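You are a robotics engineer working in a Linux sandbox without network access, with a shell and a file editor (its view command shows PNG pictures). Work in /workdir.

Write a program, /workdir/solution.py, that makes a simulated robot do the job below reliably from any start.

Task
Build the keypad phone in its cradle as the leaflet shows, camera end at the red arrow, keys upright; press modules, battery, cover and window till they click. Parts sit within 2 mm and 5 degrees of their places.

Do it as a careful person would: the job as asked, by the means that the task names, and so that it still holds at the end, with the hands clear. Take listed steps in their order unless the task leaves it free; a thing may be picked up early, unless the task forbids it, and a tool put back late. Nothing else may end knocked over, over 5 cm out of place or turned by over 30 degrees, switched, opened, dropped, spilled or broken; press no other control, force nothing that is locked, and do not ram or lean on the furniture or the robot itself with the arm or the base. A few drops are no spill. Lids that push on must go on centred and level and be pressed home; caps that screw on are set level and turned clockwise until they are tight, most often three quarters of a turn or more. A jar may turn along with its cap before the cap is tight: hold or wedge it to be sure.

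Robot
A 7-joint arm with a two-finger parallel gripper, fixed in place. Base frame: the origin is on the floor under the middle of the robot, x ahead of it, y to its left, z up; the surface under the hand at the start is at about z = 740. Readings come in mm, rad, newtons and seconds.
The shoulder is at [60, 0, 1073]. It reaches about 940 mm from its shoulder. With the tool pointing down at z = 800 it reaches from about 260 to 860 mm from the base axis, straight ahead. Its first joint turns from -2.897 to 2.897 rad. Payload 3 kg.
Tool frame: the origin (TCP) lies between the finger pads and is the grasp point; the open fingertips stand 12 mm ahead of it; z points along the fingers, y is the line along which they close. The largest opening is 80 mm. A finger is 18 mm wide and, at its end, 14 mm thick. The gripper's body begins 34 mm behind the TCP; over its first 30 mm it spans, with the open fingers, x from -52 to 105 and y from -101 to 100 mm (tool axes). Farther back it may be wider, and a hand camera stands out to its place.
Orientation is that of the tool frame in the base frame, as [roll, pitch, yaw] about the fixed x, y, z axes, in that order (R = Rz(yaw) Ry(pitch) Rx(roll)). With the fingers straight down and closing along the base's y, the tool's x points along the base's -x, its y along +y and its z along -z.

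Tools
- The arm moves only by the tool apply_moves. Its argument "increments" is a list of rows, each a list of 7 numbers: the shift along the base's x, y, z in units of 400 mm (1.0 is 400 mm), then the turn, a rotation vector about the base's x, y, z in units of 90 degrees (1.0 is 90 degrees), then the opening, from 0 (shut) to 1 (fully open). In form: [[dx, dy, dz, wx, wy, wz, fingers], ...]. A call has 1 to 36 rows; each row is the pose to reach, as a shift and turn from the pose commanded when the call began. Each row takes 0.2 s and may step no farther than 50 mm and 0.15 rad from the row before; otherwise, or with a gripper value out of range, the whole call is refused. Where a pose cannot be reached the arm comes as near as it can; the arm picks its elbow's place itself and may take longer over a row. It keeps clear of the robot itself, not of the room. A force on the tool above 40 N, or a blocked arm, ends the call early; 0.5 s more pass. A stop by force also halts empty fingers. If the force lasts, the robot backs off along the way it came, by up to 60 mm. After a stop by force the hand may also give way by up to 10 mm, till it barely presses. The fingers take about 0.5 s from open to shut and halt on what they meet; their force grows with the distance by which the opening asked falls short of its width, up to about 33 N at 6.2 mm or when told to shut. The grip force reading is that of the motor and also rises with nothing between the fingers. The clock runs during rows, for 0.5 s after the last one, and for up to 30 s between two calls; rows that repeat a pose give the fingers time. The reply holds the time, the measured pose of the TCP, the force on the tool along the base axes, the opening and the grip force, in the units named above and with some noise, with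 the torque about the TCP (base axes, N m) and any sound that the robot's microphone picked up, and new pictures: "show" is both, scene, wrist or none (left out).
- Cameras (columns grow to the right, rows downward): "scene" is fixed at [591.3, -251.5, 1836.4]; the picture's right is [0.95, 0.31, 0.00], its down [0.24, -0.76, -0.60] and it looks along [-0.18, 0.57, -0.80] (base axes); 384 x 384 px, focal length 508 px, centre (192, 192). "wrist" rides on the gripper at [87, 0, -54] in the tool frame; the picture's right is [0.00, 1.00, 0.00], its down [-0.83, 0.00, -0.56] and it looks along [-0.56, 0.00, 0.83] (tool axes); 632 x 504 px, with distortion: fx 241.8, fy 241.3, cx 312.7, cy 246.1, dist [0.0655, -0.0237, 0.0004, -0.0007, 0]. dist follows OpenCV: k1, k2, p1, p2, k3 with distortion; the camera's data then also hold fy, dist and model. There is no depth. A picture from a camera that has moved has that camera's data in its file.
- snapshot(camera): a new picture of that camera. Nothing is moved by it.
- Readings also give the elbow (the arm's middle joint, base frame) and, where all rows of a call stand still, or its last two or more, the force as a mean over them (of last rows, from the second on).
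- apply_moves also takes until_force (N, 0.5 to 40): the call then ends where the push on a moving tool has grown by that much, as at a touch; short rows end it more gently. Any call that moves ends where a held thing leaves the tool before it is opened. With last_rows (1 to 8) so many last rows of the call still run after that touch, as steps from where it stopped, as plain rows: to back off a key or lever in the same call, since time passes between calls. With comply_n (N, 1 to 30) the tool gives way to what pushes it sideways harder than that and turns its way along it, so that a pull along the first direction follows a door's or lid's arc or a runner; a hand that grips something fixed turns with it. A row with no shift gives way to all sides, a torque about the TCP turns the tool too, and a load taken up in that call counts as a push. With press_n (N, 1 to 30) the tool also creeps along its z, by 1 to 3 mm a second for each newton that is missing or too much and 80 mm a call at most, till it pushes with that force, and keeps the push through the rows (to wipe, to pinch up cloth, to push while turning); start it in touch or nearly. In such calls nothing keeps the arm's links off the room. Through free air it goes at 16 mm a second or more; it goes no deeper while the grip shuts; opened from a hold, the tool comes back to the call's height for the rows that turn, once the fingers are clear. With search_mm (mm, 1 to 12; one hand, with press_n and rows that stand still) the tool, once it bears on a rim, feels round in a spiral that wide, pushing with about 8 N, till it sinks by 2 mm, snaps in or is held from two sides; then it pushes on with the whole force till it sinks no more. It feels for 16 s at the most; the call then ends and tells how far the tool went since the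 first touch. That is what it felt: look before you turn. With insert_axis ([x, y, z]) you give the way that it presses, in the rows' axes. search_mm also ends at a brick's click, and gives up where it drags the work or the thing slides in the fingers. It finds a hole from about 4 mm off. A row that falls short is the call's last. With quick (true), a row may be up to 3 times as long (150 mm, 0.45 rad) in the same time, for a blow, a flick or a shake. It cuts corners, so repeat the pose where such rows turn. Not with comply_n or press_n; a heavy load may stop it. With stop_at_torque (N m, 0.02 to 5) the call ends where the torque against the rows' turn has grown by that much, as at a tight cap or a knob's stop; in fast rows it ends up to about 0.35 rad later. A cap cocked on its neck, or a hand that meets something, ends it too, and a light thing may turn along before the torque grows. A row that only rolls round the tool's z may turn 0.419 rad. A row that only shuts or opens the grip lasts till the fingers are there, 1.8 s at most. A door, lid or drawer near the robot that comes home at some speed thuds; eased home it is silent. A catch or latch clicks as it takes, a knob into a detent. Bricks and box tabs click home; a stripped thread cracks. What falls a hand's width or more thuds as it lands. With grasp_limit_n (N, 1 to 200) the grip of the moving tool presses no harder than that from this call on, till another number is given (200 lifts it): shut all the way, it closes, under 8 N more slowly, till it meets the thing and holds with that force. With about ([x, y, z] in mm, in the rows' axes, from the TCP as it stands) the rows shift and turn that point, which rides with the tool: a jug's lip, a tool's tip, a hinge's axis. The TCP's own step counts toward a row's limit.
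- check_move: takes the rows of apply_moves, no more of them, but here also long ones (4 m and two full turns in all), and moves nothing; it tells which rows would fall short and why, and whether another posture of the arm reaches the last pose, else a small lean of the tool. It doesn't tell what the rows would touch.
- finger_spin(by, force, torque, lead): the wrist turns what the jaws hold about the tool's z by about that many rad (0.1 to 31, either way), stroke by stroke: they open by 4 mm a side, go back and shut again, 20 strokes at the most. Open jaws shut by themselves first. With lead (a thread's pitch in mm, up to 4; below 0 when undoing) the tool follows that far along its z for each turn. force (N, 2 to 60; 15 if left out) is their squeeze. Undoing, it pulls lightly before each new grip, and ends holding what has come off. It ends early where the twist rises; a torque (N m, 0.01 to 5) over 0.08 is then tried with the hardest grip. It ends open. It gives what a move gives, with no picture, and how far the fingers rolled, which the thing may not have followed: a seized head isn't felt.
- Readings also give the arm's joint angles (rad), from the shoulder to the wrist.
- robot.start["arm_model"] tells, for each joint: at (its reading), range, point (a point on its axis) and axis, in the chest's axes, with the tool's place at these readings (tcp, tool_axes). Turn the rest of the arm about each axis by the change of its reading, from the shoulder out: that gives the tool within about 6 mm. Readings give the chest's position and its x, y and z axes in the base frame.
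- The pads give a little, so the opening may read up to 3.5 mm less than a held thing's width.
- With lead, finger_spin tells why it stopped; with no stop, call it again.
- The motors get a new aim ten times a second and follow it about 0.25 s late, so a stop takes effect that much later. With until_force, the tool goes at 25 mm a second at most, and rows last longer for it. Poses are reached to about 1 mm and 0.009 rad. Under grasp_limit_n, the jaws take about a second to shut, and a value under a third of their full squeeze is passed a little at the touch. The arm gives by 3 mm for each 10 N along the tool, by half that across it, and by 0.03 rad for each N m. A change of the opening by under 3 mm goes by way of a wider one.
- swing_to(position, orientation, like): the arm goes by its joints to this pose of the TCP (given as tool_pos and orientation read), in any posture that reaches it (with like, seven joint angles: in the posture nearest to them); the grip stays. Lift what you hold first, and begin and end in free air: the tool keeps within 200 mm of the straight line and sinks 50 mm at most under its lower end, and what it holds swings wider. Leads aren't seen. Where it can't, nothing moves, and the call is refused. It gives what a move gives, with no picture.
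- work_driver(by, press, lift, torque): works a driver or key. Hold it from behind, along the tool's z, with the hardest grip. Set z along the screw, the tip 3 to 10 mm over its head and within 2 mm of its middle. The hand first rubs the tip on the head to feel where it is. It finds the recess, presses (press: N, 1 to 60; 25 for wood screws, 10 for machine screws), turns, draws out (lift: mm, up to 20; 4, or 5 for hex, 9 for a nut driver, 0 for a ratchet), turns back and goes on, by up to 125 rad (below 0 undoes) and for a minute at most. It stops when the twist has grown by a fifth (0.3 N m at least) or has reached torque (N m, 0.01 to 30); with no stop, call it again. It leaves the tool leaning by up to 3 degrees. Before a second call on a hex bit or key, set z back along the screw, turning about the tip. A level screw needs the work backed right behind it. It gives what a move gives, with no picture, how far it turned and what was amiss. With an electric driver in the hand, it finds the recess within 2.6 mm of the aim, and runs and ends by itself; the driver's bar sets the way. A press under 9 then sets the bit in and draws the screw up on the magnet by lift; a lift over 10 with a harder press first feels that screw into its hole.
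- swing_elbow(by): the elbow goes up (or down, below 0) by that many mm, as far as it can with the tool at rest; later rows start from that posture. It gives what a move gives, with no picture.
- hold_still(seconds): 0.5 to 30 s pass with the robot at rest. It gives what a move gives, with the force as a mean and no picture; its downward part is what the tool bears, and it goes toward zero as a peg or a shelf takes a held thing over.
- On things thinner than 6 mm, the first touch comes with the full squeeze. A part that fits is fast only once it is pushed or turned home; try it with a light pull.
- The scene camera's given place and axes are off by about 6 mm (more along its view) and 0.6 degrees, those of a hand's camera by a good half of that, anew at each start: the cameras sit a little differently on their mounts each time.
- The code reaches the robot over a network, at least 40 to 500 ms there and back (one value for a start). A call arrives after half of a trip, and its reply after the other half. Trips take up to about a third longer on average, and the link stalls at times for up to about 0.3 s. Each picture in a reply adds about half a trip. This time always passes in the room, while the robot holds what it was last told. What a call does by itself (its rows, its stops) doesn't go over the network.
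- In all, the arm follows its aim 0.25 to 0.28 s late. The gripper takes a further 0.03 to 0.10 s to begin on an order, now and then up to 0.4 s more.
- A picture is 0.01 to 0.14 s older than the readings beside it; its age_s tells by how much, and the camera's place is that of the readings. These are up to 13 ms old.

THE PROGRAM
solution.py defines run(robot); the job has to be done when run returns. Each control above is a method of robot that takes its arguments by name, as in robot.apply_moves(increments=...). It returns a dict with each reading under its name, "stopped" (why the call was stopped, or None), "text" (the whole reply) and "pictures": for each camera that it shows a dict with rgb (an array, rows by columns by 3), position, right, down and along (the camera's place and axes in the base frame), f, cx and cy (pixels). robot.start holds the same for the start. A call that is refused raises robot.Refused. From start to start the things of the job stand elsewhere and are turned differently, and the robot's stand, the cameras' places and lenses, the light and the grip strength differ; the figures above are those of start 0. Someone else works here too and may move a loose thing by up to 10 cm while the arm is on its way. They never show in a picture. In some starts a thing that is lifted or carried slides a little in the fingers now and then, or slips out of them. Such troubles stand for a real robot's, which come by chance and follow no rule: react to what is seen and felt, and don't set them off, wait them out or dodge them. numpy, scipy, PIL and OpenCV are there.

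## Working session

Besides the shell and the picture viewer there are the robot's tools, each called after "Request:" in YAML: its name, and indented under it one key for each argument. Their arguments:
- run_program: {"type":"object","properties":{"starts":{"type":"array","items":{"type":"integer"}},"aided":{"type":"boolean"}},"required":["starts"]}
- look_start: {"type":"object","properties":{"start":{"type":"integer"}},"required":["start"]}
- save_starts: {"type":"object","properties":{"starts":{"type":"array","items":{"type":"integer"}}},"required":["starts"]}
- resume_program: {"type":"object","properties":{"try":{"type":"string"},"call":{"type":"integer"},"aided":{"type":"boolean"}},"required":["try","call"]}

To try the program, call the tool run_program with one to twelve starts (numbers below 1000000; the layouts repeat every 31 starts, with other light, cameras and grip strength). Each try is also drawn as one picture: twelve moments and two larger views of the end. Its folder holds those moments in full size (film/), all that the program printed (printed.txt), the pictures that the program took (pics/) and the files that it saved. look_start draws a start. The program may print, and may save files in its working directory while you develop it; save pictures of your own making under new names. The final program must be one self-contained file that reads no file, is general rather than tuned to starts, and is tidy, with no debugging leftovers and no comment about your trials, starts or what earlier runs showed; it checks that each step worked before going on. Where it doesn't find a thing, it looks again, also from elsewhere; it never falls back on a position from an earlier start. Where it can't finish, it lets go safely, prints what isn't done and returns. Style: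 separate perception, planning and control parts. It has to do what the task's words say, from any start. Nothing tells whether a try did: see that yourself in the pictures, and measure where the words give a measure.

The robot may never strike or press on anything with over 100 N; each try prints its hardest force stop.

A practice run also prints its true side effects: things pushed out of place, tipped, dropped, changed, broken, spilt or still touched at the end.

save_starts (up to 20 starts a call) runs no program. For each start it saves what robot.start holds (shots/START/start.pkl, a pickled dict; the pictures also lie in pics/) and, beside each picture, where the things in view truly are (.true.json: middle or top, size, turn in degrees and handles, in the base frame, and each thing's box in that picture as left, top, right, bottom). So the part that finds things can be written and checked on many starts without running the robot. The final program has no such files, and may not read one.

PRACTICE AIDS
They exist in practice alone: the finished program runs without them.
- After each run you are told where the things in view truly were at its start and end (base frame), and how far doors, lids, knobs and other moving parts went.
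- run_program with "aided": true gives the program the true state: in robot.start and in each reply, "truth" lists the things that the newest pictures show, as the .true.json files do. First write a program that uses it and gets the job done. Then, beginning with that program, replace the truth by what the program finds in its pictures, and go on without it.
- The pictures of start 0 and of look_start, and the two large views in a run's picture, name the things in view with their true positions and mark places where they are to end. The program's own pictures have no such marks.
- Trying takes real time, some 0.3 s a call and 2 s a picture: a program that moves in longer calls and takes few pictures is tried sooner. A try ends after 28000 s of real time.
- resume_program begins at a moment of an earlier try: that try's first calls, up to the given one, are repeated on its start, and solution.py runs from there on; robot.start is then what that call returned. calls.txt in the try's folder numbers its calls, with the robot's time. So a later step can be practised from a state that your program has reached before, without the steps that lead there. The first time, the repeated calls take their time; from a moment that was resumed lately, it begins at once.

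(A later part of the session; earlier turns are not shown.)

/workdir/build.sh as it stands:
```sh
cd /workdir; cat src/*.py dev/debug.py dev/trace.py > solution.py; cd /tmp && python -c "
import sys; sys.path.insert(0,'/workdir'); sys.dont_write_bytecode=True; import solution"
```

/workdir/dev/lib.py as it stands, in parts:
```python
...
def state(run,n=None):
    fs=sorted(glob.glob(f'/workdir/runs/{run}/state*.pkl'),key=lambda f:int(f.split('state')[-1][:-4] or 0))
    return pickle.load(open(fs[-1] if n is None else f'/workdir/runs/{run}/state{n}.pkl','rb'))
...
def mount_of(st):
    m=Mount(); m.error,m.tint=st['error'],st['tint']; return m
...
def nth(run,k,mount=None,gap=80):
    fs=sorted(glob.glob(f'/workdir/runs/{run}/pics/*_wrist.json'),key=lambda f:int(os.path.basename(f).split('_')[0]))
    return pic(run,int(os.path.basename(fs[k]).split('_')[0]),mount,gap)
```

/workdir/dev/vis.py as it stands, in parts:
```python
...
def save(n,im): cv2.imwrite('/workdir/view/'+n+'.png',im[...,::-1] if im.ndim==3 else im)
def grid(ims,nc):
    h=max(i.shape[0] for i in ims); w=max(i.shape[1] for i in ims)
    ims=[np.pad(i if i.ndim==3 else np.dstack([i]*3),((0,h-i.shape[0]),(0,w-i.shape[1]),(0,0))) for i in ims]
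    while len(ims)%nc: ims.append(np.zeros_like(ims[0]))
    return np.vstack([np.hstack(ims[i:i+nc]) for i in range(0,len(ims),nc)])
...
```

```bash
cd /workdir; ls shots | head -50; ls runs | tail -20; ls /tmp/scene*.pkl; cat dev/vis.py | head -60; ls runs/020_start20 | head -40
```

```text
0
1
10
11
12
13
14
15
16
17
18
19
2
20
21
22
23
24
25
26
27
28
29
3
30
4
5
6
7
8
9
018_start4
018_start5
018_start6
018_start7
018_start8
018_start9
019_start1
019_start3
019_start7
019_start8
020_start11
020_start12
020_start13
020_start14
020_start15
020_start16
020_start17
020_start18
020_start19
020_start20
/tmp/scene0.pkl
/tmp/scene1.pkl
/tmp/scene10.pkl
/tmp/scene2.pkl
/tmp/scene3.pkl
/tmp/scene4.pkl
/tmp/scene5.pkl
/tmp/scene6.pkl
/tmp/scene7.pkl
/tmp/scene8.pkl
/tmp/scene9.pkl
import numpy as np, cv2, pickle
def project(pic,P):
    P=np.asarray(P,float)-np.asarray(pic['position'])
    z=P@np.asarray(pic['along']); x=P@np.asarray(pic['right'])/z; y=P@np.asarray(pic['down'])/z
    if 'dist' in pic:
        k1,k2,p1,p2,k3=pic['dist']; r2=x*x+y*y; k=1+k1*r2+k2*r2*r2+k3*r2**3
        x,y=x*k+2*p1*x*y+p2*(r2+2*x*x), y*k+p1*(r2+2*y*y)+2*p2*x*y
        bad=(z<=0)|(r2>3.2); x=np.where(bad,1e3,x)
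    return np.stack([pic['cx']+pic['f']*x,pic['cy']+pic.get('fy',pic['f'])*y],-1)
def ortho(pic,c,ex,ey,w,h,s,interp=cv2.INTER_CUBIC):
    """w,h in mm, s px/mm; ey up"""
    u=(np.arange(int(w*s))-(int(w*s)-1)/2)/s; v=-(np.arange(int(h*s))-(int(h*s)-1)/2)/s
    P=np.asarray(c)+u[None,:,None]*np.asarray(ex)+v[:,None,None]*np.asarray(ey)
    q=project(pic,P).astype(np.float32)
    return cv2.remap(pic['rgb'],q[...,0],q[...,1],interp)
def axes(deg):
    y=np.radians(deg); return np.array([np.cos(y),np.sin(y),0]),np.array([-np.sin(y),np.cos(y),0])
def save(n,im): cv2.imwrite('/workdir/view/'+n+'.png',im[...,::-1] if im.ndim==3 else im)
def grid(ims,nc):
    h=max(i.shape[0] for i in ims); w=max(i.shape[1] for i in ims)
    ims=[np.pad(i if i.ndim==3 else np.dstack([i]*3),((0,h-i.shape[0]),(0,w-i.shape[1]),(0,0))) for i in ims]
    while len(ims)%nc: ims.append(np.zeros_like(ims[0]))
    return np.vstack([np.hstack(ims[i:i+nc]) for i in range(0,len(ims),nc)])
from scipy.spatial.transform import Rotation as Rot
def corrected(p,x):
    R0=np.column_stack([p[k] for k in('right','down','along')]); q=dict(p)
    R=R0@Rot.from_rotvec(x[3:6]).as_matrix()
    q['position']=p['position']+R0@np.asarray(x[:3]); q['right'],q['down'],q['along']=R.T
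    return q
X10=[-0.2471, 1.1939, 7.7411, 0.0001, 0.0008, 0.0062]
def ruled(im,w,h,s,step=10):
    im=np.ascontiguousarray(im)
    H,W=im.shape[:2]
    for x in np.arange(-int(w/2/step)*step,w/2,step):
        u=int(round((W-1)/2+x*s)); cv2.line(im,(u,0),(u,8),(255,0,255),1); cv2.putText(im,'%g'%x,(u-8,20),0,0.35,(255,0,255),1)
        for y in np.arange(-int(h/2/step)*step,h/2,step):
            v=int(round((H-1)/2-y*s)); cv2.circle(im,(u,v),1,(255,0,255),-1)
    for y in np.arange(-int(h/2/step)*step,h/2,step):
        v=int(round((H-1)/2-y*s)); cv2.putText(im,'%g'%y,(2,v+4),0,0.35,(255,0,255),1)
    return im
def avg(pics,c,yaw,w,h,s,gain=1,cut=320):
    ex,ey=axes(yaw); ims=[]
    for p in pics:
        p=dict(p); im=p['rgb'].astype(np.float32).copy(); im[cut:]=np.nan; p['rgb']=im
        a=ortho(p,c,ex,ey,w,h,s,cv2.INTER_LINEAR); a[a.sum(2)==0]=np.nan; ims.append(a)
    import warnings
    with warnings.catch_warnings():
        warnings.simplefilter('ignore')
        return ruled(np.clip(np.nan_to_num(np.nanmedian(ims,0))*gain,0,255).astype(np.uint8),w,h,s)
def load(run):
    d=pickle.load(open(f'/workdir/runs/{run}/out.pkl','rb'))
    for s in d['shots']: s['pic']['rgb']=cv2.imdecode(s['pic']['rgb'],1)
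    return d
calls.txt
film
film.png
log.txt
pics
printed.txt
solution.py
state101.pkl
state12.pkl
state162.pkl
state192.pkl
state223.pkl
state266.pkl
state300.pkl
state320.pkl
state340.pkl
state363.pkl
state384.pkl
state419.pkl
state454.pkl
state71.pkl
```

```bash
cd /workdir; sh build.sh && echo built
```

```text
built
```

Request:
run_program:
  starts: [21,22,23,24,25,26,27,28,29,30]
  aided: true

```text
start 21: the program ran to its end; ended at 827 s after 401 calls; force stops 0; side effects: none; picture: runs/021_start21/film.png
truly, at the start (base frame, mm): back shell middle [425.0, 648.0, 751.0], turned 94.0 degrees; main board middle [314.0, 705.0, 756.0], turned -43.0 degrees; number keypad middle [436.0, 377.0, 758.0], turned -56.0 degrees; call keypad middle [490.0, 298.0, 758.0], turned -56.0 degrees; charging port middle [211.0, 542.0, 756.0], turned -43.0 degrees; flat battery middle [287.0, 513.0, 757.0], turned -43.0 degrees; loudspeaker middle [252.0, 586.0, 756.0], turned -43.0 degrees; square camera middle [200.0, 633.0, 756.0], turned -43.0 degrees; display middle [548.0, 356.0, 757.0], turned -56.0 degrees; earpiece middle [584.0, 302.0, 757.0], turned -56.0 degrees; front cover middle [570.0, 493.0, 750.0], turned -35.0 degrees; screen window middle [641.0, 396.0, 755.0], turned -56.0 degrees; parts board middle [553.0, 375.0, 747.0], turned -56.0 degrees; parts board middle [295.0, 621.0, 747.0], turned -43.0 degrees
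truly, at the end (base frame, mm): back shell middle [453.0, 523.0, 758.0], turned -45.0 degrees; number keypad middle [429.0, 499.0, 766.0], turned -45.0 degrees; call keypad middle [451.0, 522.0, 766.0], turned -45.0 degrees; display middle [472.0, 543.0, 764.0], turned -45.0 degrees; front cover middle [453.0, 523.0, 766.0], turned -45.0 degrees; screen window middle [473.0, 543.0, 770.0], turned -45.0 degrees; parts board middle [553.0, 375.0, 747.0], turned -56.0 degrees; parts board middle [295.0, 621.0, 747.0], turned -43.0 degrees; leaflet middle [609.0, 735.0, 873.0], turned -48.0 degrees
truly, parts that move: light switch rocker turns from -7 (shut) to 7 (open) degrees: 7 at the start, 7 to 7 on the way, 7 at the end
The phone is assembled.

start 22: the program ran to its end; ended at 1153 s after 412 calls; force stops 0; side effects: none; picture: runs/021_start22/film.png
truly, at the start (base frame, mm): back shell middle [431.0, 336.0, 746.0], turned -48.0 degrees; main board middle [390.0, 662.0, 756.0], turned -45.0 degrees; number keypad middle [530.0, 288.0, 758.0], turned -48.0 degrees; call keypad middle [593.0, 217.0, 758.0], turned -48.0 degrees; charging port middle [280.0, 504.0, 756.0], turned -45.0 degrees; flat battery middle [354.0, 472.0, 757.0], turned -45.0 degrees; vibration motor middle [230.0, 554.0, 756.0], turned -45.0 degrees; loudspeaker middle [322.0, 546.0, 756.0], turned -45.0 degrees; square camera middle [273.0, 596.0, 756.0], turned -45.0 degrees; display middle [643.0, 281.0, 757.0], turned -48.0 degrees; earpiece middle [686.0, 232.0, 757.0], turned -48.0 degrees; front cover middle [657.0, 401.0, 750.0], turned -48.0 degrees; screen window middle [731.0, 332.0, 755.0], turned -48.0 degrees; parts board middle [367.0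, 579.0, 747.0], turned -45.0 degrees
truly, at the end (base frame, mm): back shell middle [523.0, 453.0, 758.0], turned -45.0 degrees; main board middle [523.0, 453.0, 761.0], turned -45.0 degrees; number keypad middle [467.0, 402.0, 760.0], turned -42.0 degrees; call keypad middle [521.0, 452.0, 766.0], turned -45.0 degrees; display middle [543.0, 473.0, 764.0], turned -45.0 degrees; earpiece middle [561.0, 491.0, 764.0], turned -45.0 degrees; front cover middle [657.0, 401.0, 750.0], turned -48.0 degrees; screen window middle [731.0, 332.0, 755.0], turned -48.0 degrees; parts board middle [645.0, 301.0, 747.0], turned -48.0 degrees; parts board middle [367.0, 579.0, 747.0], turned -45.0 degrees; leaflet middle [661.0, 687.0, 873.0], turned -41.0 degrees
Not done: number keypad, front cover, screen window

start 23: the program ran to its end; ended at 870 s after 371 calls; force stops 0; side effects: none; picture: runs/021_start23/film.png
truly, at the start (base frame, mm): back shell middle [245.0, 676.0, 751.0], turned -9.0 degrees; main board middle [188.0, 766.0, 756.0], turned -43.0 degrees; number keypad middle [325.0, 398.0, 758.0], turned -55.0 degrees; call keypad middle [379.0, 320.0, 758.0], turned -55.0 degrees; charging port middle [85.0, 603.0, 756.0], turned -43.0 degrees; flat battery middle [161.0, 574.0, 757.0], turned -43.0 degrees; vibration motor middle [34.0, 650.0, 756.0], turned -43.0 degrees; loudspeaker middle [126.0, 647.0, 756.0], turned -43.0 degrees; square camera middle [75.0, 694.0, 756.0], turned -43.0 degrees; display middle [436.0, 378.0, 757.0], turned -55.0 degrees; front cover middle [464.0, 496.0, 750.0], turned -55.0 degrees; screen window middle [529.0, 420.0, 755.0], turned -55.0 degrees; parts board middle [169.0, 682.0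, 747.0], turned -43.0 degrees
truly, at the end (base frame, mm): back shell middle [347.0, 559.0, 758.0], turned -45.0 degrees; number keypad middle [323.0, 535.0, 766.0], turned -45.0 degrees; call keypad middle [346.0, 557.0, 766.0], turned -45.0 degrees; display middle [367.0, 579.0, 764.0], turned -46.0 degrees; front cover middle [347.0, 559.0, 766.0], turned -45.0 degrees; screen window middle [367.0, 579.0, 770.0], turned -45.0 degrees; parts board middle [441.0, 398.0, 747.0], turned -55.0 degrees; parts board middle [169.0, 682.0, 747.0], turned -43.0 degrees; leaflet middle [527.0, 746.0, 873.0], turned -41.0 degrees
The phone is assembled.

start 24: the program ran to its end; ended at 789 s after 362 calls; force stops 0; side effects: none; picture: runs/021_start24/film.png
truly, at the start (base frame, mm): back shell middle [394.0, 628.0, 751.0], turned 143.0 degrees; main board middle [352.0, 701.0, 756.0], turned -54.0 degrees; number keypad middle [478.0, 317.0, 758.0], turned -49.0 degrees; call keypad middle [541.0, 245.0, 758.0], turned -49.0 degrees; charging port middle [218.0, 561.0, 756.0], turned -54.0 degrees; flat battery middle [286.0, 518.0, 757.0], turned -54.0 degrees; loudspeaker middle [267.0, 596.0, 756.0], turned -54.0 degrees; square camera middle [226.0, 653.0, 756.0], turned -54.0 degrees; display middle [591.0, 309.0, 757.0], turned -49.0 degrees; earpiece middle [634.0, 260.0, 757.0], turned -49.0 degrees; front cover middle [606.0, 429.0, 750.0], turned -49.0 degrees; screen window middle [680.0, 360.0, 755.0], turned -49.0 degrees; parts board middle [594.0, 329.0, 747.0], turned -49.0 degrees; parts board middle [316.0, 622.0, 747.0], turned -54.0 degrees
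truly, at the end (base frame, mm): back shell middle [488.0, 488.0, 758.0], turned -45.0 degrees; number keypad middle [464.0, 465.0, 766.0], turned -45.0 degrees; call keypad middle [487.0, 487.0, 766.0], turned -45.0 degrees; display middle [508.0, 509.0, 764.0], turned -45.0 degrees; front cover middle [488.0, 488.0, 766.0], turned -45.0 degrees; screen window middle [508.0, 508.0, 770.0], turned -45.0 degrees; parts board middle [594.0, 329.0, 747.0], turned -49.0 degrees; parts board middle [316.0, 622.0, 747.0], turned -54.0 degrees; leaflet middle [664.0, 685.0, 873.0], turned -48.0 degrees
The phone is assembled.

start 25: the program ran to its end; ended at 700 s after 359 calls; force stops 0; side effects: none; picture: runs/021_start25/film.png
truly, at the start (base frame, mm): back shell middle [143.0, 712.0, 746.0], turned 143.0 degrees; main board middle [357.0, 720.0, 756.0], turned -40.0 degrees; number keypad middle [485.0, 367.0, 758.0], turned -37.0 degrees; call keypad middle [561.0, 310.0, 758.0], turned -37.0 degrees; charging port middle [262.0, 552.0, 756.0], turned -40.0 degrees; flat battery middle [339.0, 526.0, 757.0], turned -40.0 degrees; loudspeaker middle [301.0, 598.0, 756.0], turned -40.0 degrees; square camera middle [247.0, 643.0, 756.0], turned -40.0 degrees; display middle [597.0, 383.0, 757.0], turned -37.0 degrees; earpiece middle [649.0, 345.0, 757.0], turned -37.0 degrees; front cover middle [586.0, 503.0, 750.0], turned -37.0 degrees; screen window middle [672.0, 452.0, 755.0], turned -37.0 degrees; parts board middle [595.0, 403.0, 747.0], turned -37.0 degrees
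truly, at the end (base frame, mm): back shell middle [488.0, 559.0, 758.0], turned -45.0 degrees; number keypad middle [465.0, 536.0, 766.0], turned -45.0 degrees; call keypad middle [487.0, 558.0, 766.0], turned -45.0 degrees; display middle [508.0, 579.0, 764.0], turned -45.0 degrees; front cover middle [488.0, 559.0, 766.0], turned -45.0 degrees; screen window middle [508.0, 579.0, 770.0], turned -45.0 degrees; parts board middle [342.0, 635.0, 747.0], turned -40.0 degrees; parts board middle [595.0, 403.0, 747.0], turned -37.0 degrees; leaflet middle [648.0, 779.0, 873.0], turned -42.0 degrees
The phone is assembled.

start 26: the program ran to its end; ended at 709 s after 388 calls; force stops 0; side effects: none; picture: runs/021_start26/film.png
truly, at the start (base frame, mm): back shell middle [512.0, 612.0, 751.0], turned -41.0 degrees; main board middle [429.0, 685.0, 756.0], turned -41.0 degrees; number keypad middle [527.0, 297.0, 758.0], turned -45.0 degrees; call keypad middle [594.0, 230.0, 758.0], turned -45.0 degrees; charging port middle [331.0, 518.0, 756.0], turned -41.0 degrees; flat battery middle [407.0, 492.0, 757.0], turned -41.0 degrees; vibration motor middle [278.0, 564.0, 756.0], turned -41.0 degrees; loudspeaker middle [370.0, 563.0, 756.0], turned -41.0 degrees; square camera middle [317.0, 609.0, 756.0], turned -41.0 degrees; display middle [640.0, 297.0, 757.0], turned -45.0 degrees; earpiece middle [686.0, 251.0, 757.0], turned -45.0 degrees; front cover middle [648.0, 417.0, 750.0], turned -45.0 degrees; screen window middle [725.0, 353.0, 755.0], turned -45.0 degrees; parts board middle [642.0, 316.0, 747.0], turned -45.0 degrees; parts board middle [412.0, 600.0, 747.0], turned -41.0 degrees
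truly, at the end (base frame, mm): back shell middle [558.0, 488.0, 758.0], turned -45.0 degrees; number keypad middle [535.0, 464.0, 766.0], turned -45.0 degrees; call keypad middle [557.0, 486.0, 766.0], turned -45.0 degrees; display middle [578.0, 508.0, 764.0], turned -45.0 degrees; front cover middle [558.0, 488.0, 766.0], turned -45.0 degrees; screen window middle [578.0, 508.0, 770.0], turned -46.0 degrees; parts board middle [642.0, 316.0, 747.0], turned -45.0 degrees; parts board middle [412.0, 600.0, 747.0], turned -41.0 degrees; leaflet middle [799.0, 615.0, 873.0], turned -44.0 degrees
The phone is assembled.

start 27: the program ran to its end; ended at 1543 s after 710 calls; force stops 0; side effects: none; picture: runs/021_start27/film.png
truly, at the start (base frame, mm): back shell middle [410.0, 659.0, 751.0], turned -45.0 degrees; main board middle [332.0, 737.0, 756.0], turned -45.0 degrees; number keypad middle [447.0, 325.0, 758.0], turned -41.0 degrees; call keypad middle [519.0, 263.0, 758.0], turned -41.0 degrees; charging port middle [223.0, 577.0, 756.0], turned -45.0 degrees; flat battery middle [297.0, 546.0, 757.0], turned -45.0 degrees; vibration motor middle [173.0, 627.0, 756.0], turned -45.0 degrees; loudspeaker middle [265.0, 620.0, 756.0], turned -45.0 degrees; square camera middle [215.0, 669.0, 756.0], turned -45.0 degrees; display middle [560.0, 333.0, 757.0], turned -41.0 degrees; earpiece middle [609.0, 290.0, 757.0], turned -41.0 degrees; front cover middle [559.0, 453.0, 750.0], turned -41.0 degrees; screen window middle [641.0, 395.0, 755.0], turned -41.0 degrees; parts board middle [560.0, 353.0, 747.0], turned -41.0 degrees
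truly, at the end (base frame, mm): back shell middle [453.0, 523.0, 758.0], turned -45.0 degrees; main board middle [332.0, 737.0, 756.0], turned -45.0 degrees; number keypad middle [447.0, 325.0, 758.0], turned -41.0 degrees; call keypad middle [519.0, 263.0, 758.0], turned -41.0 degrees; charging port middle [416.0, 486.0, 756.0], turned -45.0 degrees; flat battery middle [297.0, 546.0, 757.0], turned -45.0 degrees; vibration motor middle [461.0, 531.0, 756.0], turned -45.0 degrees; loudspeaker middle [474.0, 544.0, 757.0], turned -44.0 degrees; square camera middle [488.0, 558.0, 757.0], turned -44.0 degrees; display middle [560.0, 333.0, 757.0], turned -41.0 degrees; earpiece middle [609.0, 290.0, 757.0], turned -41.0 degrees; front cover middle [559.0, 453.0, 750.0], turned -41.0 degrees; screen window middle [641.0, 395.0, 755.0], turned -41.0 degrees; parts board middle [560.0, 353.0, 747.0], turned -41.0 degrees; parts board middle [310.0, 653.0, 747.0], turned -45.0 degrees; leaflet middle [653.0, 695.0, 873.0], turned -44.0 degrees
truly, parts that move: light switch rocker turns from -7 (shut) to 7 (open) degrees: 7 at the start, 7 to 7 on the way, 7 at the end
Not done: vibration motor, battery, main board, earpiece, display, call keypad, number keypad, front cover, screen window

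start 28: the program ran to its end; ended at 1831 s after 871 calls; force stops 0; side effects: none; picture: runs/021_start28/film.png
truly, at the start (base frame, mm): back shell middle [104.0, 720.0, 749.0], turned -91.0 degrees; main board middle [261.0, 699.0, 756.0], turned -56.0 degrees; number keypad middle [349.0, 368.0, 758.0], turned -48.0 degrees; call keypad middle [412.0, 297.0, 758.0], turned -48.0 degrees; charging port middle [124.0, 563.0, 756.0], turned -56.0 degrees; flat battery middle [191.0, 518.0, 757.0], turned -56.0 degrees; vibration motor middle [84.0, 621.0, 756.0], turned -56.0 degrees; loudspeaker middle [173.0, 597.0, 756.0], turned -56.0 degrees; square camera middle [134.0, 655.0, 756.0], turned -56.0 degrees; display middle [462.0, 362.0, 757.0], turned -48.0 degrees; earpiece middle [505.0, 313.0, 757.0], turned -48.0 degrees; front cover middle [476.0, 481.0, 750.0], turned -48.0 degrees; screen window middle [550.0, 413.0, 755.0], turned -48.0 degrees; parts board middle [223.0, 621.0, 747.0], turned -56.0 degrees; black audio lead middle [16.0, 766.0, 742.0]
truly, at the end (base frame, mm): back shell middle [381.0, 524.0, 758.0], turned -45.0 degrees; main board middle [382.0, 524.0, 761.0], turned -45.0 degrees; number keypad middle [345.0, 488.0, 767.0], turned -45.0 degrees; call keypad middle [380.0, 522.0, 766.0], turned -45.0 degrees; display middle [402.0, 544.0, 764.0], turned -44.0 degrees; earpiece middle [419.0, 562.0, 764.0], turned -45.0 degrees; front cover middle [476.0, 481.0, 750.0], turned -48.0 degrees; screen window middle [550.0, 413.0, 755.0], turned -48.0 degrees; parts board middle [464.0, 381.0, 747.0], turned -48.0 degrees; parts board middle [223.0, 621.0, 747.0], turned -56.0 degrees; leaflet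 middle [528.0, 723.0, 873.0], turned -44.0 degrees
Not done: number keypad, front cover, screen window

start 29: the program ran to its end; ended at 816 s after 433 calls; force stops 0; side effects: none; picture: runs/021_start29/film.png
truly, at the start (base frame, mm): back shell middle [226.0, 805.0, 750.0], turned -60.0 degrees; main board middle [253.0, 719.0, 756.0], turned -48.0 degrees; number keypad middle [373.0, 345.0, 758.0], turned -47.0 degrees; call keypad middle [438.0, 276.0, 758.0], turned -47.0 degrees; charging port middle [135.0, 567.0, 756.0], turned -48.0 degrees; flat battery middle [207.0, 531.0, 757.0], turned -48.0 degrees; loudspeaker middle [180.0, 607.0, 756.0], turned -48.0 degrees; display middle [486.0, 342.0, 757.0], turned -47.0 degrees; earpiece middle [531.0, 295.0, 757.0], turned -47.0 degrees; front cover middle [494.0, 500.0, 749.0], turned -36.0 degrees; screen window middle [572.0, 397.0, 755.0], turned -47.0 degrees; parts board middle [488.0, 362.0, 747.0], turned -47.0 degrees; parts board middle [226.0, 637.0, 747.0], turned -48.0 degrees; leaflet middle [533.0, 764.0, 873.0], turned -44.0 degrees
truly, at the end (base frame, mm): back shell middle [382.0, 523.0, 758.0], turned -45.0 degrees; number keypad middle [359.0, 499.0, 766.0], turned -45.0 degrees; call keypad middle [381.0, 522.0, 766.0], turned -45.0 degrees; display middle [402.0, 543.0, 764.0], turned -45.0 degrees; front cover middle [382.0, 523.0, 766.0], turned -45.0 degrees; screen window middle [402.0, 543.0, 770.0], turned -45.0 degrees; parts board middle [489.0, 363.0, 747.0], turned -47.0 degrees; parts board middle [226.0, 637.0, 747.0], turned -48.0 degrees; leaflet middle [533.0, 764.0, 873.0], turned -44.0 degrees
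truly, parts that move: light switch rocker turns from -7 (shut) to 7 (open) degrees: 7 at the start, 7 to 7 on the way, 7 at the end
The phone is assembled.

start 30: the program ran to its end; ended at 833 s after 382 calls; force stops 0; side effects: none; picture: runs/021_start30/film.png
truly, at the start (base frame, mm): back shell middle [854.0, 371.0, 750.0], turned 93.0 degrees; main board middle [837.0, 295.0, 756.0], turned -91.0 degrees; number keypad middle [674.0, 14.0, 758.0], turned -95.0 degrees; call keypad middle [666.0, -80.0, 758.0], turned -95.0 degrees; charging port middle [647.0, 262.0, 756.0], turned -91.0 degrees; flat battery middle [676.0, 187.0, 757.0], turned -91.0 degrees; vibration motor middle [648.0, 332.0, 756.0], turned -91.0 degrees; loudspeaker middle [707.0, 261.0, 756.0], turned -91.0 degrees; square camera middle [708.0, 331.0, 756.0], turned -91.0 degrees; display middle [747.0, -72.0, 757.0], turned -95.0 degrees; earpiece middle [742.0, -137.0, 757.0], turned -95.0 degrees; front cover middle [843.0, 1.0, 750.0], turned -95.0 degrees; screen window middle [845.0, -100.0, 755.0], turned -95.0 degrees
truly, at the end (base frame, mm): back shell middle [790.0, 100.0, 758.0], turned -90.0 degrees; number keypad middle [757.0, 101.0, 766.0], turned -90.0 degrees; call keypad middle [788.0, 100.0, 766.0], turned -90.0 degrees; display middle [819.0, 101.0, 764.0], turned -90.0 degrees; front cover middle [790.0, 100.0, 767.0], turned -90.0 degrees; screen window middle [845.0, -100.0, 755.0], turned -95.0 degrees; parts board middle [762.0, 253.0, 747.0], turned -91.0 degrees; parts board middle [763.0, -60.0, 747.0], turned -95.0 degrees; leaflet middle [1066.0, 215.0, 873.0], turned -90.0 degrees
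Not done: front cover, screen window
```

```bash
cd /workdir; python dev/sum.py 021; echo; awk '/do call keypad/{f=1} f' runs/021_start22/log.txt | cut -c1-220 | head -50
```

```text
21 t=822 earp:xxn?gi*i numb:gi~wi  => The phone is assembled.
22 t=1143 numb:gs10Lmgs10Lgi~i~wi~wi~mgLgDn??? FAIL  => Not done: number keypad, front cover, screen window
23 t=865 batt:gDn?gi*i  => The phone is assembled.
24 t=784   => The phone is assembled.
25 t=696   => The phone is assembled.
26 t=704   => The phone is assembled.
27 t=1539 shel:gDi~n?gi moto:g{pop}i*iwiwigiiwiwixxgiiwiwixxgiiwiwixg{pop}*iiwiwixg{pop}*iiwiwig{pop}*iiwiwi{pop}g* FAIL  => play, call keypad, number keypad, front cover, screen window
28 t=1828 shel:gDgi disp:gDgLg*i numb:gi~wi~wi~wi~gLgi~wi~wi~wi~gLgi~i~wi~wi~gLgi~wi~wi~wi~gLgi~wi~wi~wi~gLgi~wi~wi~wi~gLgi~wi~wi~wi~gLg FAIL  => Not done: number keypad, front cover, screen window
29 t=811 shel:gLgi moto:gLg*i earp:n?xxgLg*i  => The phone is assembled.
30 t=829 shel:gLgDgi came:gDi*i boar:gLgi cove:gDxxxxxx FAIL  => Not done: front cover, screen window

260/74 do call keypad True t=579 cpu=57

261/75 recognise number keypad (529.1 287.1 753.7 y131.6 t0.1) -> (529.3 287.2 753.8 y131.5 t0.0) m0.99 T[530.0, 288.0] y-48.0 t0 z[754.0, 763.0]
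261/75 choose_grip at(-0 0 4.0) yaw90 lean0 room3.0 True
269/77 grasp True (529.3 287.3 753.8 y131.5 t0.0) gap40.8 m0.71 [0.12 0.16 -0.08 | -0.6 -0.8 -0.7] free m0.78 [0.01 -0.23 0.06 | -12.1 -0.8 1.4]
270/78 slid_pose 10.25 [-0.01 8.31 0.21 | 234.8 0.2 -0.2]
270/78 choose_spot (426.8 356.3 739.8 y-45.0 t0.0)
275/78 bear_down  f2.4/2 z+7.87 side -0.5 -0.5
279/79 recognise number keypad (427.5 355.9 742.5 y-45.3 t0.1) -> (422.1 350.6 739.8 y134.8 t0.0) m0.99 T[423.0, 351.0] y135.0 t0 z[740.0, 749.0]
279/79 choose_grip at(-0 0 4.0) yaw90 lean0 room3.0 True
283/81 grasp True (422.2 350.6 739.8 y134.8 t0.0) gap41.2 m0.64 [0.13 -0.33 0.30 | -1.5 -1.7 1.3] free m0.89 [-0.03 -0.32 0.09 | -7.1 5.4 -0.2]
284/82 slid_pose 10.25 [0.01 8.23 0.09 | 234.8 -0.3 -0.4]
284/82 choose_spot (434.8 340.3 739.8 y-45.0 t0.0)
289/82 bear_down  f2.4/2 z+7.15 side -0.1 -0.4
293/83 recognise number keypad (434.8 340.5 742.0 y-45.0 t0.2) -> (436.3 342.6 739.8 y-45.2 t0.0) m0.81 T[429.0, 335.0] y-45.0 t0 z[740.0, 749.0]
293/83 choose_grip at(0 -0 4.0) yaw-90 lean0 room3.0 True
299/85 grasp True (436.4 342.6 739.8 y-45.2 t0.0) gap40.8 m0.24 [-0.11 -0.08 -0.33 | 3.5 2.2 -3.9] free m0.67 [0.03 1.19 0.16 | 11.9 -7.4 3.0]
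300/86 slid_pose 0.00 [0.00 0.00 0.00 | 0.0 0.0 -0.0]
   base board m0.54 moved 0.14 -1.39 3.7
311/86 settle FAILED [-0.47 0.32 0.14 | -0.6 1.5 1.8]
317/86 bear_down  f4.5/3 z+2.25 side -0.3 -0.2
   base board m0.65 moved -0.41 0.26 -6.4
322/88 inspect [0.33 0.16 0.84 | -56.7 2.7 4.7] m0.68 lift2.18 T[492.0, 422.0] y-45.0 t3 z[761.0, 773.0]
   not seated number keypad [0.33 0.16 0.84 | -56.7 2.7 4.7] m0.68 lift2.18
330/88 bear_down  f5.3/4 z+1.63 side -1.0 -0.6
333/90 inspect [0.73 -0.04 0.63 | -55.1 3.1 11.2] m0.74 lift1.95 T[492.0, 421.0] y-45.0 t3 z[761.0, 773.0]
   not seated number keypad [0.73 -0.04 0.63 | -55.1 3.1 11.2] m0.74 lift1.95
341/90 bear_down  f5.0/2 z+1.28 side -0.6 -0.6
343/90 wiggle f4.3
343/90 bear_down  f4.3/4 z+1.28 side 0.5 -1.3
   base board m0.83 moved -0.14 -0.53 4.0
346/92 inspect [-0.11 0.11 0.77 | -58.0 3.9 3.0] m0.73 lift2.16 T[491.0, 422.0] y-45.0 t3 z[761.0, 773.0]
   not seated number keypad [-0.11 0.11 0.77 | -58.0 3.9 3.0] m0.73 lift2.16
354/92 bear_down  f2.6/2 z+1.59 side -0.1 -0.0
356/92 wiggle f5.1
356/92 bear_down  f5.1/4 z+1.59 side 0.3 -2.5
   base board m0.70 moved 0.04 -0.35 4.3
359/94 inspect [-0.33 -0.23 0.26 | -48.7 1.7 0.2] m0.73 lift1.40 T[490.0, 421.0] y-45.0 t3 z[761.0, 773.0]
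   not seated number keypad [-0.33 -0.23 0.26 | -48.7 1.7 0.2] m0.73 lift1.40
360/95 recognise number keypad (497.3 428.3 761.7 y-45.0 t2.8) -> (489.2 420.6 762.4 y-45.0 t3.1) m0.96 T[490.0, 421.0] y-45.0 t3 z[761.0, 773.0]
360/95 choose_grip at(0 -0 2.5) yaw-90 lean0 room3.0 False
366/97 grasp True (489.3 420.6 762.7 y-45.0 t2.9) gap41.1 m0.81 [-0.17 0.03 0.49 | 1.4 0.9 3.4] free m0.88 [0.03 -0.08 -0.10 | -1.4 -2.1 -1.1]
366/97 choose_spot (426.8 364.3 739.8 y-45.1 t0.0)
373/97 bear_down  f2.7/2 z+4.32 side -0.4 -0.8
377/98 recognise number keypad (425.6 365.5 739.8 y-44.9 t0.1) -> (425.3 365.4 739.8 y-45.1 t0.0) m1.00 T[426.0, 366.0] y-45.0 t0 z[740.0, 749.0]
377/98 choose_grip at(0 -0 4.0) yaw-90 lean0 room3.0 True
381/100 grasp True (425.3 365.4 739.8 y-45.0 t0.0) gap40.9 m0.38 [-0.08 -0.13 0.26 | -1.3 -1.3 1.3] free m0.88 [-0.01 1.24 0.20 | 9.9 -0.5 -0.1]
   #382 stopped in row 8: the held thing left the tool; the commanded pose is now the measured one
383/101 bring FAILED hold=False tool (489.0 420.0 786.6 y-134.9 t0.2)
384/102 recognise number keypad (488.8 420.0 763.8 y-44.9 t0.0) -> None T[467.0, 402.0] y-42.0 t25 z[746.0, 774.0]
```

```bash
cd /workdir; awk '/do loudspeaker/{f=1} f' runs/021_start27/log.txt | cut -c1-200 | head -40; echo ......; awk '/do call keypad/{f=1} f' runs/021_start28/log.txt | cut -c1-200 | head -40; echo ....; awk '/do number keypad/{f=1} f' runs/021_start30/log.txt | cut -c1-200 | head -40
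```

```text
132/46 do loudspeaker True t=346 cpu=42

133/47 recognise vibration motor (171.9 627.3 753.8 y-45.2 t0.0) -> (172.3 627.4 753.9 y-44.6 t0.0) m1.00 T[173.0, 627.0] y-45.0 t0 z[754.0, 759.0]
133/47 choose_grip at(0 -0 3.0) yaw-90 lean0 room3.0 True
138/49 grasp True (172.4 627.4 753.9 y-45.3 t0.0) gap13.9 m0.38 [0.09 0.16 0.16 | 2.4 -1.5 0.6] free m0.46 [-0.02 1.43 0.02 | -10.8 0.4 -0.3]
139/50 slid_pose 0.00 [0.00 0.00 0.00 | 0.0 -0.0 -0.0]
   base shell m0.84 moved -0.06 0.03 -2.1
   #150 heard: pop
151/50 bear_down  f4.7/3 z+0.15 side -0.3 -1.0
156/52 inspect [0.43 -0.37 0.30 | -8.7 5.7 3.6] m0.99 lift0.38 T[460.0, 530.0] y-45.0 t0 z[754.0, 759.0]
   #162 heard: snap
162/52 bear_down SNAP f1.2/12 z+0.58 side -0.1 0.3
   base shell m0.82 moved 0.39 -0.19 -1.6
166/54 inspect [-0.02 -0.43 0.51 | -74.5 6.6 6.4] m0.98 lift0.86 T[460.0, 531.0] y-45.0 t0 z[754.0, 759.0]
175/54 bear_down  f4.4/2 z+0.34 side -0.6 -1.1
177/54 wiggle f5.0
181/54 bear_down  f13.0/12 z+0.24 side -3.3 -4.4
   base shell m0.88 moved -0.46 0.51 1.5
184/56 inspect [-0.03 -0.05 0.27 | -31.6 7.4 4.7] m0.99 lift0.45 T[461.0, 531.0] y-45.0 t0 z[754.0, 759.0]
192/56 bear_down  f4.7/2 z+0.43 side -0.6 -1.0
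194/56 wiggle f4.9
198/56 bear_down  f12.8/12 z+0.13 side -3.2 -4.5
201/58 inspect [-0.13 -0.17 0.26 | -45.4 14.5 10.9] m1.00 lift0.55 T[461.0, 531.0] y-45.0 t0 z[754.0, 759.0]
202/59 recognise vibration motor (459.5 531.4 754.4 y-44.4 t2.7) -> (459.6 531.2 756.3 y-45.1 t0.0) m0.94 T[461.0, 531.0] y-45.0 t0 z[754.0, 759.0]
202/59 choose_grip at(0 -0 3.0) yaw-90 lean0 room3.0 True
206/61 grasp True (459.9 531.8 754.0 y-45.0 t0.9) gap14.1 m0.68 [0.05 -0.04 0.22 | -3.4 -0.5 -0.1] free m0.76 [-0.00 0.09 -0.00 | -17.7 -0.7 3.8]
207/62 slid_pose 0.00 [0.00 0.00 0.00 | 0.0 -0.0 -0.0]
   base shell m0.47 moved 0.05 -0.01 1.4
220/62 bear_down  f3.4/3 z+0.65 side 1.2 2.1
   base shell m0.74 moved -0.48 -0.41 1.1
225/64 inspect [0.08 -0.11 0.48 | -7.2 -5.2 -4.6] m0.99 lift0.54 T[460.0, 531.0] y-45.0 t0 z[754.0, 759.0]
237/64 bear_down  f12.5/12 z+0.30 side -1.2 -5.0
240/66 inspect [0.02 -0.25 0.49 | -53.4 2.3 3.6] m1.00 lift0.72 T[460.0, 531.0] y-45.0 t0 z[754.0, 759.0]
249/66 bear_down  f3.8/2 z+0.27 side 0.6 0.8
251/66 wiggle f5.2
254/66 bear_down  f12.8/12 z-0.03 side -3.0 -4.1
   base shell m0.84 moved 0.37 0.81 2.4
257/68 inspect [0.00 0.06 0.14 | -35.2 0.0 2.0] m1.00 lift0.28 T[461.0, 531.0] y-45.0 t0 z[754.0, 759.0]
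265/68 bear_down  f4.4/2 z+0.51 side -0.7 -0.6
267/68 wiggle f4.4
......
306/85 do call keypad True t=660 cpu=58

307/86 recognise number keypad (349.1 369.2 754.4 y-48.3 t0.1) -> (349.3 369.6 754.3 y-51.9 t0.0) m0.81 T[341.0, 362.0] y-52.0 t0 z[754.0, 763.0]
307/86 choose_grip at(0 -0 4.0) yaw-90 lean0 room3.0 True
315/88 grasp True (349.3 369.6 754.3 y-51.9 t0.0) gap41.1 m0.30 [-0.02 -0.25 0.66 | 0.1 0.9 0.8] free m0.60 [0.00 1.54 0.11 | 4.4 1.2 0.4]
316/89 slid_pose 0.00 [0.00 0.00 0.00 | 0.0 -0.0 0.0]
   base board m0.53 moved 0.03 -0.86 -0.2
327/89 settle FAILED [0.37 -0.29 0.07 | -2.5 1.9 1.7]
332/89 bear_down  f4.4/3 z+3.23 side -0.4 -0.3
337/91 inspect [0.04 1.26 0.63 | -52.9 2.6 -2.5] m0.79 lift1.87 T[350.0, 493.0] y-45.0 t3 z[761.0, 773.0]
   not seated number keypad [0.04 1.26 0.63 | -52.9 2.6 -2.5] m0.79 lift1.87
344/91 bear_down  f2.6/2 z+1.23 side -0.4 -0.5
346/91 wiggle f3.4
347/91 bear_down  f6.0/4 z+1.13 side 0.4 -1.6
   base board m0.76 moved 0.34 -0.58 5.7
350/93 inspect [-0.38 1.14 0.72 | -49.7 -0.4 -3.8] m0.80 lift1.85 T[350.0, 493.0] y-45.0 t3 z[761.0, 773.0]
   not seated number keypad [-0.38 1.14 0.72 | -49.7 -0.4 -3.8] m0.80 lift1.85
357/93 bear_down  f2.7/2 z+1.24 side -0.3 -0.9
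359/93 wiggle f3.5
360/93 bear_down  f5.8/4 z+1.04 side -0.4 -1.6
   base board m0.73 moved 0.77 -1.14 -2.5
363/95 inspect [-0.32 1.72 0.51 | -45.9 4.3 -5.1] m0.79 lift1.64 T[350.0, 492.0] y-45.0 t3 z[761.0, 773.0]
   not seated number keypad [-0.32 1.72 0.51 | -45.9 4.3 -5.1] m0.79 lift1.64
370/95 bear_down  f4.6/2 z+1.58 side -0.6 -1.4
372/95 wiggle f4.5
372/95 bear_down  f4.5/4 z+1.38 side -0.9 -0.2
   base board m0.73 moved 0.43 -0.73 -0.8
375/97 inspect [0.12 0.97 0.90 | -56.1 0.7 -3.9] m0.80 lift2.18 T[350.0, 490.0] y-45.0 t3 z[761.0, 773.0]
   not seated number keypad [0.12 0.97 0.90 | -56.1 0.7 -3.9] m0.80 lift2.18
376/98 recognise number keypad (357.4 498.4 762.8 y-45.1 t3.2) -> (357.6 498.6 762.7 y-45.1 t2.6) m0.89 T[350.0, 490.0] y-45.0 t3 z[761.0, 773.0]
376/98 choose_grip at(0 -0 2.5) yaw-90 lean0 room3.0 False
381/100 grasp True (357.7 498.6 762.8 y-45.1 t2.8) gap41.2 m0.44 [-0.01 -0.16 -0.13 | 0.6 0.4 0.3] free m0.77 [0.02 -0.49 -0.11 | -4.7 -3.7 3.1]
381/100 choose_spot (285.8 436.3 740.3 y-44.8 t0.0)
389/100 bear_down  f2.9/2 z+4.93 side -0.5 -0.3
393/101 recognise number keypad (286.4 437.8 740.4 y-44.8 t0.2) -> (286.3 437.6 740.3 y-44.6 t0.0) m0.82 T[279.0, 429.0] y-45.0 t0 z[740.0, 749.0]
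393/101 choose_grip at(0 -0 4.0) yaw-90 lean0 room3.0 True
397/103 grasp True (286.3 437.6 740.3 y-44.6 t0.0) gap41.0 m0.32 [-0.04 -1.20 0.32 | -3.8 7.0 -2.8] free m0.68 [-0.01 0.73 0.15 | 14.2 -0.5 -0.2]
398/104 slid_pose 0.00 [0.00 0.00 0.00 | -0.0 -0.0 0.0]
   base board m0.36 moved 0.05 0.84 -0.2
408/104 bear_down  f4.0/3 z+2.35 side 0.1 -0.4
....
321/92 do number keypad True t=696 cpu=65

322/93 recognise front cover (844.2 0.7 744.8 y-94.6 t0.2) -> (843.9 0.8 745.0 y-94.6 t0.0) m0.96 T[843.0, 1.0] y-95.0 t0 z[745.0, 755.0]
322/93 choose_grip at(0 -0 4.0) yaw-90 lean0 room3.0 True
330/95 grasp True (844.0 0.8 745.1 y-94.7 t0.4) gap55.6 m0.87 [-0.21 0.04 -0.40 | -0.7 0.5 -5.7] free m0.97 [-0.00 0.21 0.04 | 1.9 -6.3 -0.7]
   #331 stopped in row 11: the held thing left the tool; the commanded pose is now the measured one
332/96 bring FAILED hold=False tool (790.0 100.1 793.1 y-179.6 t0.2)
333/97 recognise front cover (790.0 100.3 770.6 y-89.9 t0.0) -> (788.7 101.3 770.9 y-90.6 t1.0) m0.70 T[790.0, 100.0] y-90.0 t0 z[762.0, 772.0]
333/97 choose_grip at(0 -0 4.0) yaw-90 lean0 room3.0 True
339/99 grasp False (788.2 99.1 770.6 y-89.9 t0.0) gap2.9
340/100 recognise front cover (788.2 99.1 770.6 y-89.9 t0.0) -> (785.3 96.3 770.6 y-90.2 t0.0) m0.66 T[790.0, 100.0] y-90.0 t0 z[762.0, 772.0]
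340/100 choose_grip at(0 -0 4.0) yaw-90 lean0 room3.0 True
347/102 grasp False (787.7 97.3 770.6 y-90.2 t0.0) gap2.1
348/103 recognise front cover (787.7 97.3 770.6 y-90.2 t0.0) -> (785.4 95.7 770.6 y-90.1 t0.0) m0.68 T[790.0, 100.0] y-90.0 t0 z[762.0, 772.0]
348/103 choose_grip at(0 -0 4.0) yaw-90 lean0 room3.0 True
355/105 grasp False (787.8 97.5 771.3 y-89.9 t1.1) gap3.9
356/106 recognise front cover (787.8 97.5 771.3 y-89.9 t1.1) -> (785.3 95.6 770.6 y-90.1 t0.0) m0.66 T[790.0, 100.0] y-90.0 t0 z[762.0, 772.0]
356/106 choose_grip at(0 -0 4.0) yaw-90 lean0 room3.0 True
366/108 grasp False (787.1 97.4 772.2 y-90.4 t0.1) gap2.2
367/109 recognise front cover (787.1 97.4 772.2 y-90.4 t0.1) -> (784.3 96.9 773.8 y-90.5 t1.4) m0.84 T[790.0, 100.0] y-90.0 t0 z[762.0, 772.0]
367/109 choose_grip at(0 -0 4.0) yaw-90 lean0 room3.0 True
373/111 grasp False (788.1 96.6 770.6 y-90.1 t0.0) gap4.1
374/112 recognise front cover (788.1 96.6 770.6 y-90.1 t0.0) -> (785.2 95.6 770.6 y-90.1 t0.0) m0.61 T[790.0, 100.0] y-90.0 t0 z[762.0, 772.0]
374/112 choose_grip at(0 -0 4.0) yaw-90 lean0 room3.0 True
381/114 grasp False (787.5 97.2 771.5 y-90.0 t1.0) gap4.2
381/114 do front cover False t=829 cpu=74
```

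```bash
cd /workdir; sed -n '1,60p' runs/021_start27/log.txt | cut -c1-190 | awk '/do back shell/{f=1} f' | head -42; sed -n '146,152p' runs/021_start27/calls.txt | cut -c1-250; grep -h "heard" runs/0[12]*/log.txt | sed 's/.*heard/heard/' | sort | uniq -c
```

```text
51/24 do back shell True t=163 cpu=36

52/25 recognise camera (214.8 669.7 754.4 y-44.2 t0.0) -> (214.8 669.9 753.9 y-44.5 t0.0) m0.93 T[215.0, 669.0] y-45.0 t0 z[754.0, 759.0]
52/25 choose_grip at(0 -8 3.0) yaw-90 lean0 room3.0 True
57/27 grasp True (214.8 670.0 753.9 y-44.7 t0.0) gap11.1 m0.49 [0.03 0.91 0.21 | 1.6 -1.9 0.2] free m0.72 [0.01 0.46 0.01 | 1.5 -2.1 9.5]
58/28 slid_pose 0.00 [0.00 0.00 0.00 | 0.0 -0.0 0.0]
   base shell m0.90 moved -0.04 0.02 -0.7
   #65 heard: snap
65/28 bear_down SNAP f0.0/3 z+1.88 side 0.3 0.1
   base shell m0.86 moved 0.14 -0.44 -1.2
69/30 inspect [0.12 0.09 0.64 | 24.6 -12.3 22.5] m1.00 lift0.86 T[487.0, 558.0] y-44.0 t0 z[754.0, 759.0]
69/30 do camera True t=205 cpu=37

70/31 recognise charging port (222.1 577.9 754.7 y-45.2 t0.0) -> (222.2 578.2 753.9 y-44.9 t0.0) m0.86 T[223.0, 577.0] y-45.0 t0 z[754.0, 759.0]
70/31 choose_grip at(0 -0 3.6) yaw-90 lean0 room3.0 True
74/33 grasp True (222.3 578.1 753.9 y-45.0 t0.0) gap26.9 m0.69 [0.17 0.22 -0.10 | 1.7 -4.7 -2.1] free m0.79 [0.02 0.57 0.01 | 0.2 -4.7 11.6]
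75/34 slid_pose 0.00 [0.00 0.00 0.00 | -0.0 -0.0 0.0]
   base shell m0.76 moved 0.01 0.01 0.6
87/34 bear_down  f4.6/3 z+4.62 side -0.5 -0.6
92/36 inspect [-0.07 -0.12 1.83 | -88.6 -6.1 1.7] m0.86 lift2.31 T[415.0, 486.0] y-45.0 t0 z[755.0, 760.0]
   #100 heard: snap
100/36 bear_down SNAP f0.3/12 z+0.38 side 0.3 0.1
104/38 inspect [-0.09 0.18 1.05 | 76.0 8.1 11.8] m0.96 lift1.50 T[415.0, 486.0] y-45.0 t0 z[754.0, 759.0]
104/38 do charging port True t=278 cpu=39

105/39 recognise loudspeaker (264.4 620.3 754.7 y-45.1 t0.0) -> (264.5 620.4 753.9 y-44.6 t0.0) m0.95 T[265.0, 620.0] y-45.0 t0 z[754.0, 759.0]
105/39 choose_grip at(0 0 3.6) yaw-0 lean0 room3.0 True
109/41 grasp True (264.4 620.4 753.9 y-44.8 t0.0) gap13.9 m0.45 [-0.57 0.09 0.17 | -5.2 -2.1 -2.5] free m1.00 [-0.96 0.00 0.02 | 2.4 0.7 -3.3]
110/42 slid_pose 0.00 [0.00 0.00 0.00 | -0.0 -0.0 -0.0]
   base shell m0.83 moved -0.20 0.24 0.8
117/42 bear_down  f4.5/3 z+2.61 side -0.6 -0.4
   base shell m0.94 moved 0.51 -0.54 -0.6
122/44 inspect [0.01 0.37 1.54 | -0.6 -4.4 15.7] m0.92 lift1.60 T[473.0, 543.0] y-44.0 t0 z[755.0, 760.0]
   #128 heard: snap
128/44 bear_down SNAP f-0.2/12 z+0.96 side -0.2 -0.3
   base shell m0.90 moved 0.06 0.36 0.8
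132/46 inspect [0.00 0.06 0.23 | -14.4 -4.7 13.6] m0.88 lift0.39 T[473.0, 543.0] y-44.0 t0 z[754.0, 759.0]
132/46 do loudspeaker True t=346 cpu=42

133/47 recognise vibration motor (171.9 627.3 753.8 y-45.2 t0.0) -> (172.3 627.4 753.9 y-44.6 t0.0) m1.00 T[173.0, 627.0] y-45.0 t0 z[754.0, 759.0]
146 379.8 s apply_moves
147 381.3 s apply_moves
148 382.9 s apply_moves
149 384.4 s apply_moves
150 385.9 s apply_moves
151 387.6 s apply_moves
152 389.1 s apply_moves
      5 heard: pop
    199 heard: snap
      1 heard: snap / stopped in row 3: the held thing left the tool; the commanded pose is now the measured one
```

```bash
cd /workdir; export OMP_NUM_THREADS=1 OPENBLAS_NUM_THREADS=1; cat > dev/t32.py <<'E'
from lib import *
r='021_start22'; st=state(r,12); m=mount_of(st)
ims=[nth(r,k,m).rgb[60:400,130:500] for k in (74,76,77,80,81,101)]
save('a',grid(ims,3))
E
cd dev; python t32.py
```

```text
(no output)
```

View /workdir/view/a.png

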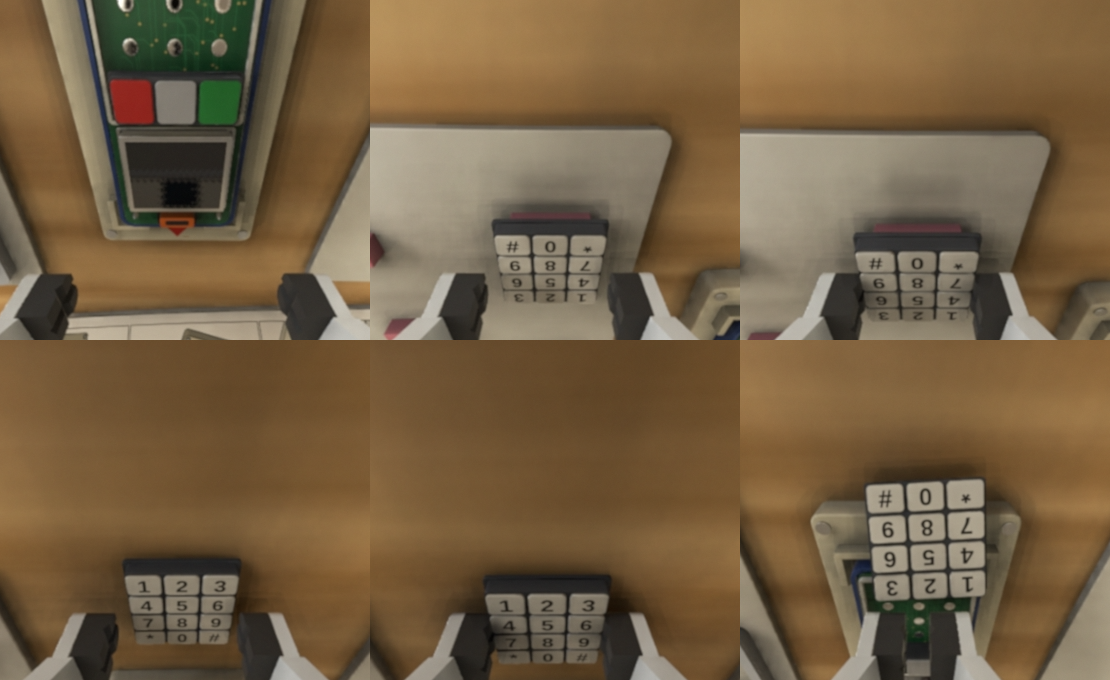

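```bash
cd /workdir; export OMP_NUM_THREADS=1 OPENBLAS_NUM_THREADS=1; cat > dev/t32.py <<'E'
from lib import *
r='021_start22'; st=state(r,12); m=mount_of(st)
ims=[cv2.resize(nth(r,k,m).rgb[240:400,220:410],None,fx=2,fy=2) for k in (77,78,81,82)]
save('a',grid(ims,4))
E
cd dev; python t32.py; cat t31.py
```

```text
import sys; sys.path.insert(0,'/workdir/dev')
from lib import *
import re,time
bad=0;n=0
for d in sorted(glob.glob('/workdir/runs/019_*')+glob.glob('/workdir/runs/020_*')):
    run=os.path.basename(d); m=mount_of(state(run)); out=[]
    for l in open(d+'/log.txt'):
        if ' recognise ' in l: name=re.search(r'recognise (.*?) \(',l).group(1)
        if ' choose_grip ' in l: g=re.search(r'at\((\S+) (\S+) (\S+)\) yaw(\S+)',l).groups()
        if ' grasp True' in l: k=int(l.split()[0].split('/')[1]); gap=float(re.search(r'gap(\S+)',l).group(1))
        if ' slide_in_hand' in l or ' slid_pose' in l:
            k2=int(l.split()[0].split('/')[1]); x,y,z,yaw=map(float,g); sh=BY[name]
            held=inverse(fingertips_at(x,y,z,deg(yaw))); a,b=nth(run,k,m,gap),nth(run,k2,m,gap)
            mv=lambda p:np.linalg.norm(corners_of(sh,p)-corners_of(sh,held),axis=1).max()
            r=mv(slid_pose(sh,held,a,b)); b.fine=np.roll(b.fine,4,0); r2=mv(slid_pose(sh,held,a,b)); n+=1
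            if r>.5 or r2<1.3: out.append('%s %d: %.1f (%.1f)'%(name[-6:],k,r,r2))
    print(run,' | '.join(out))
print(n)
```

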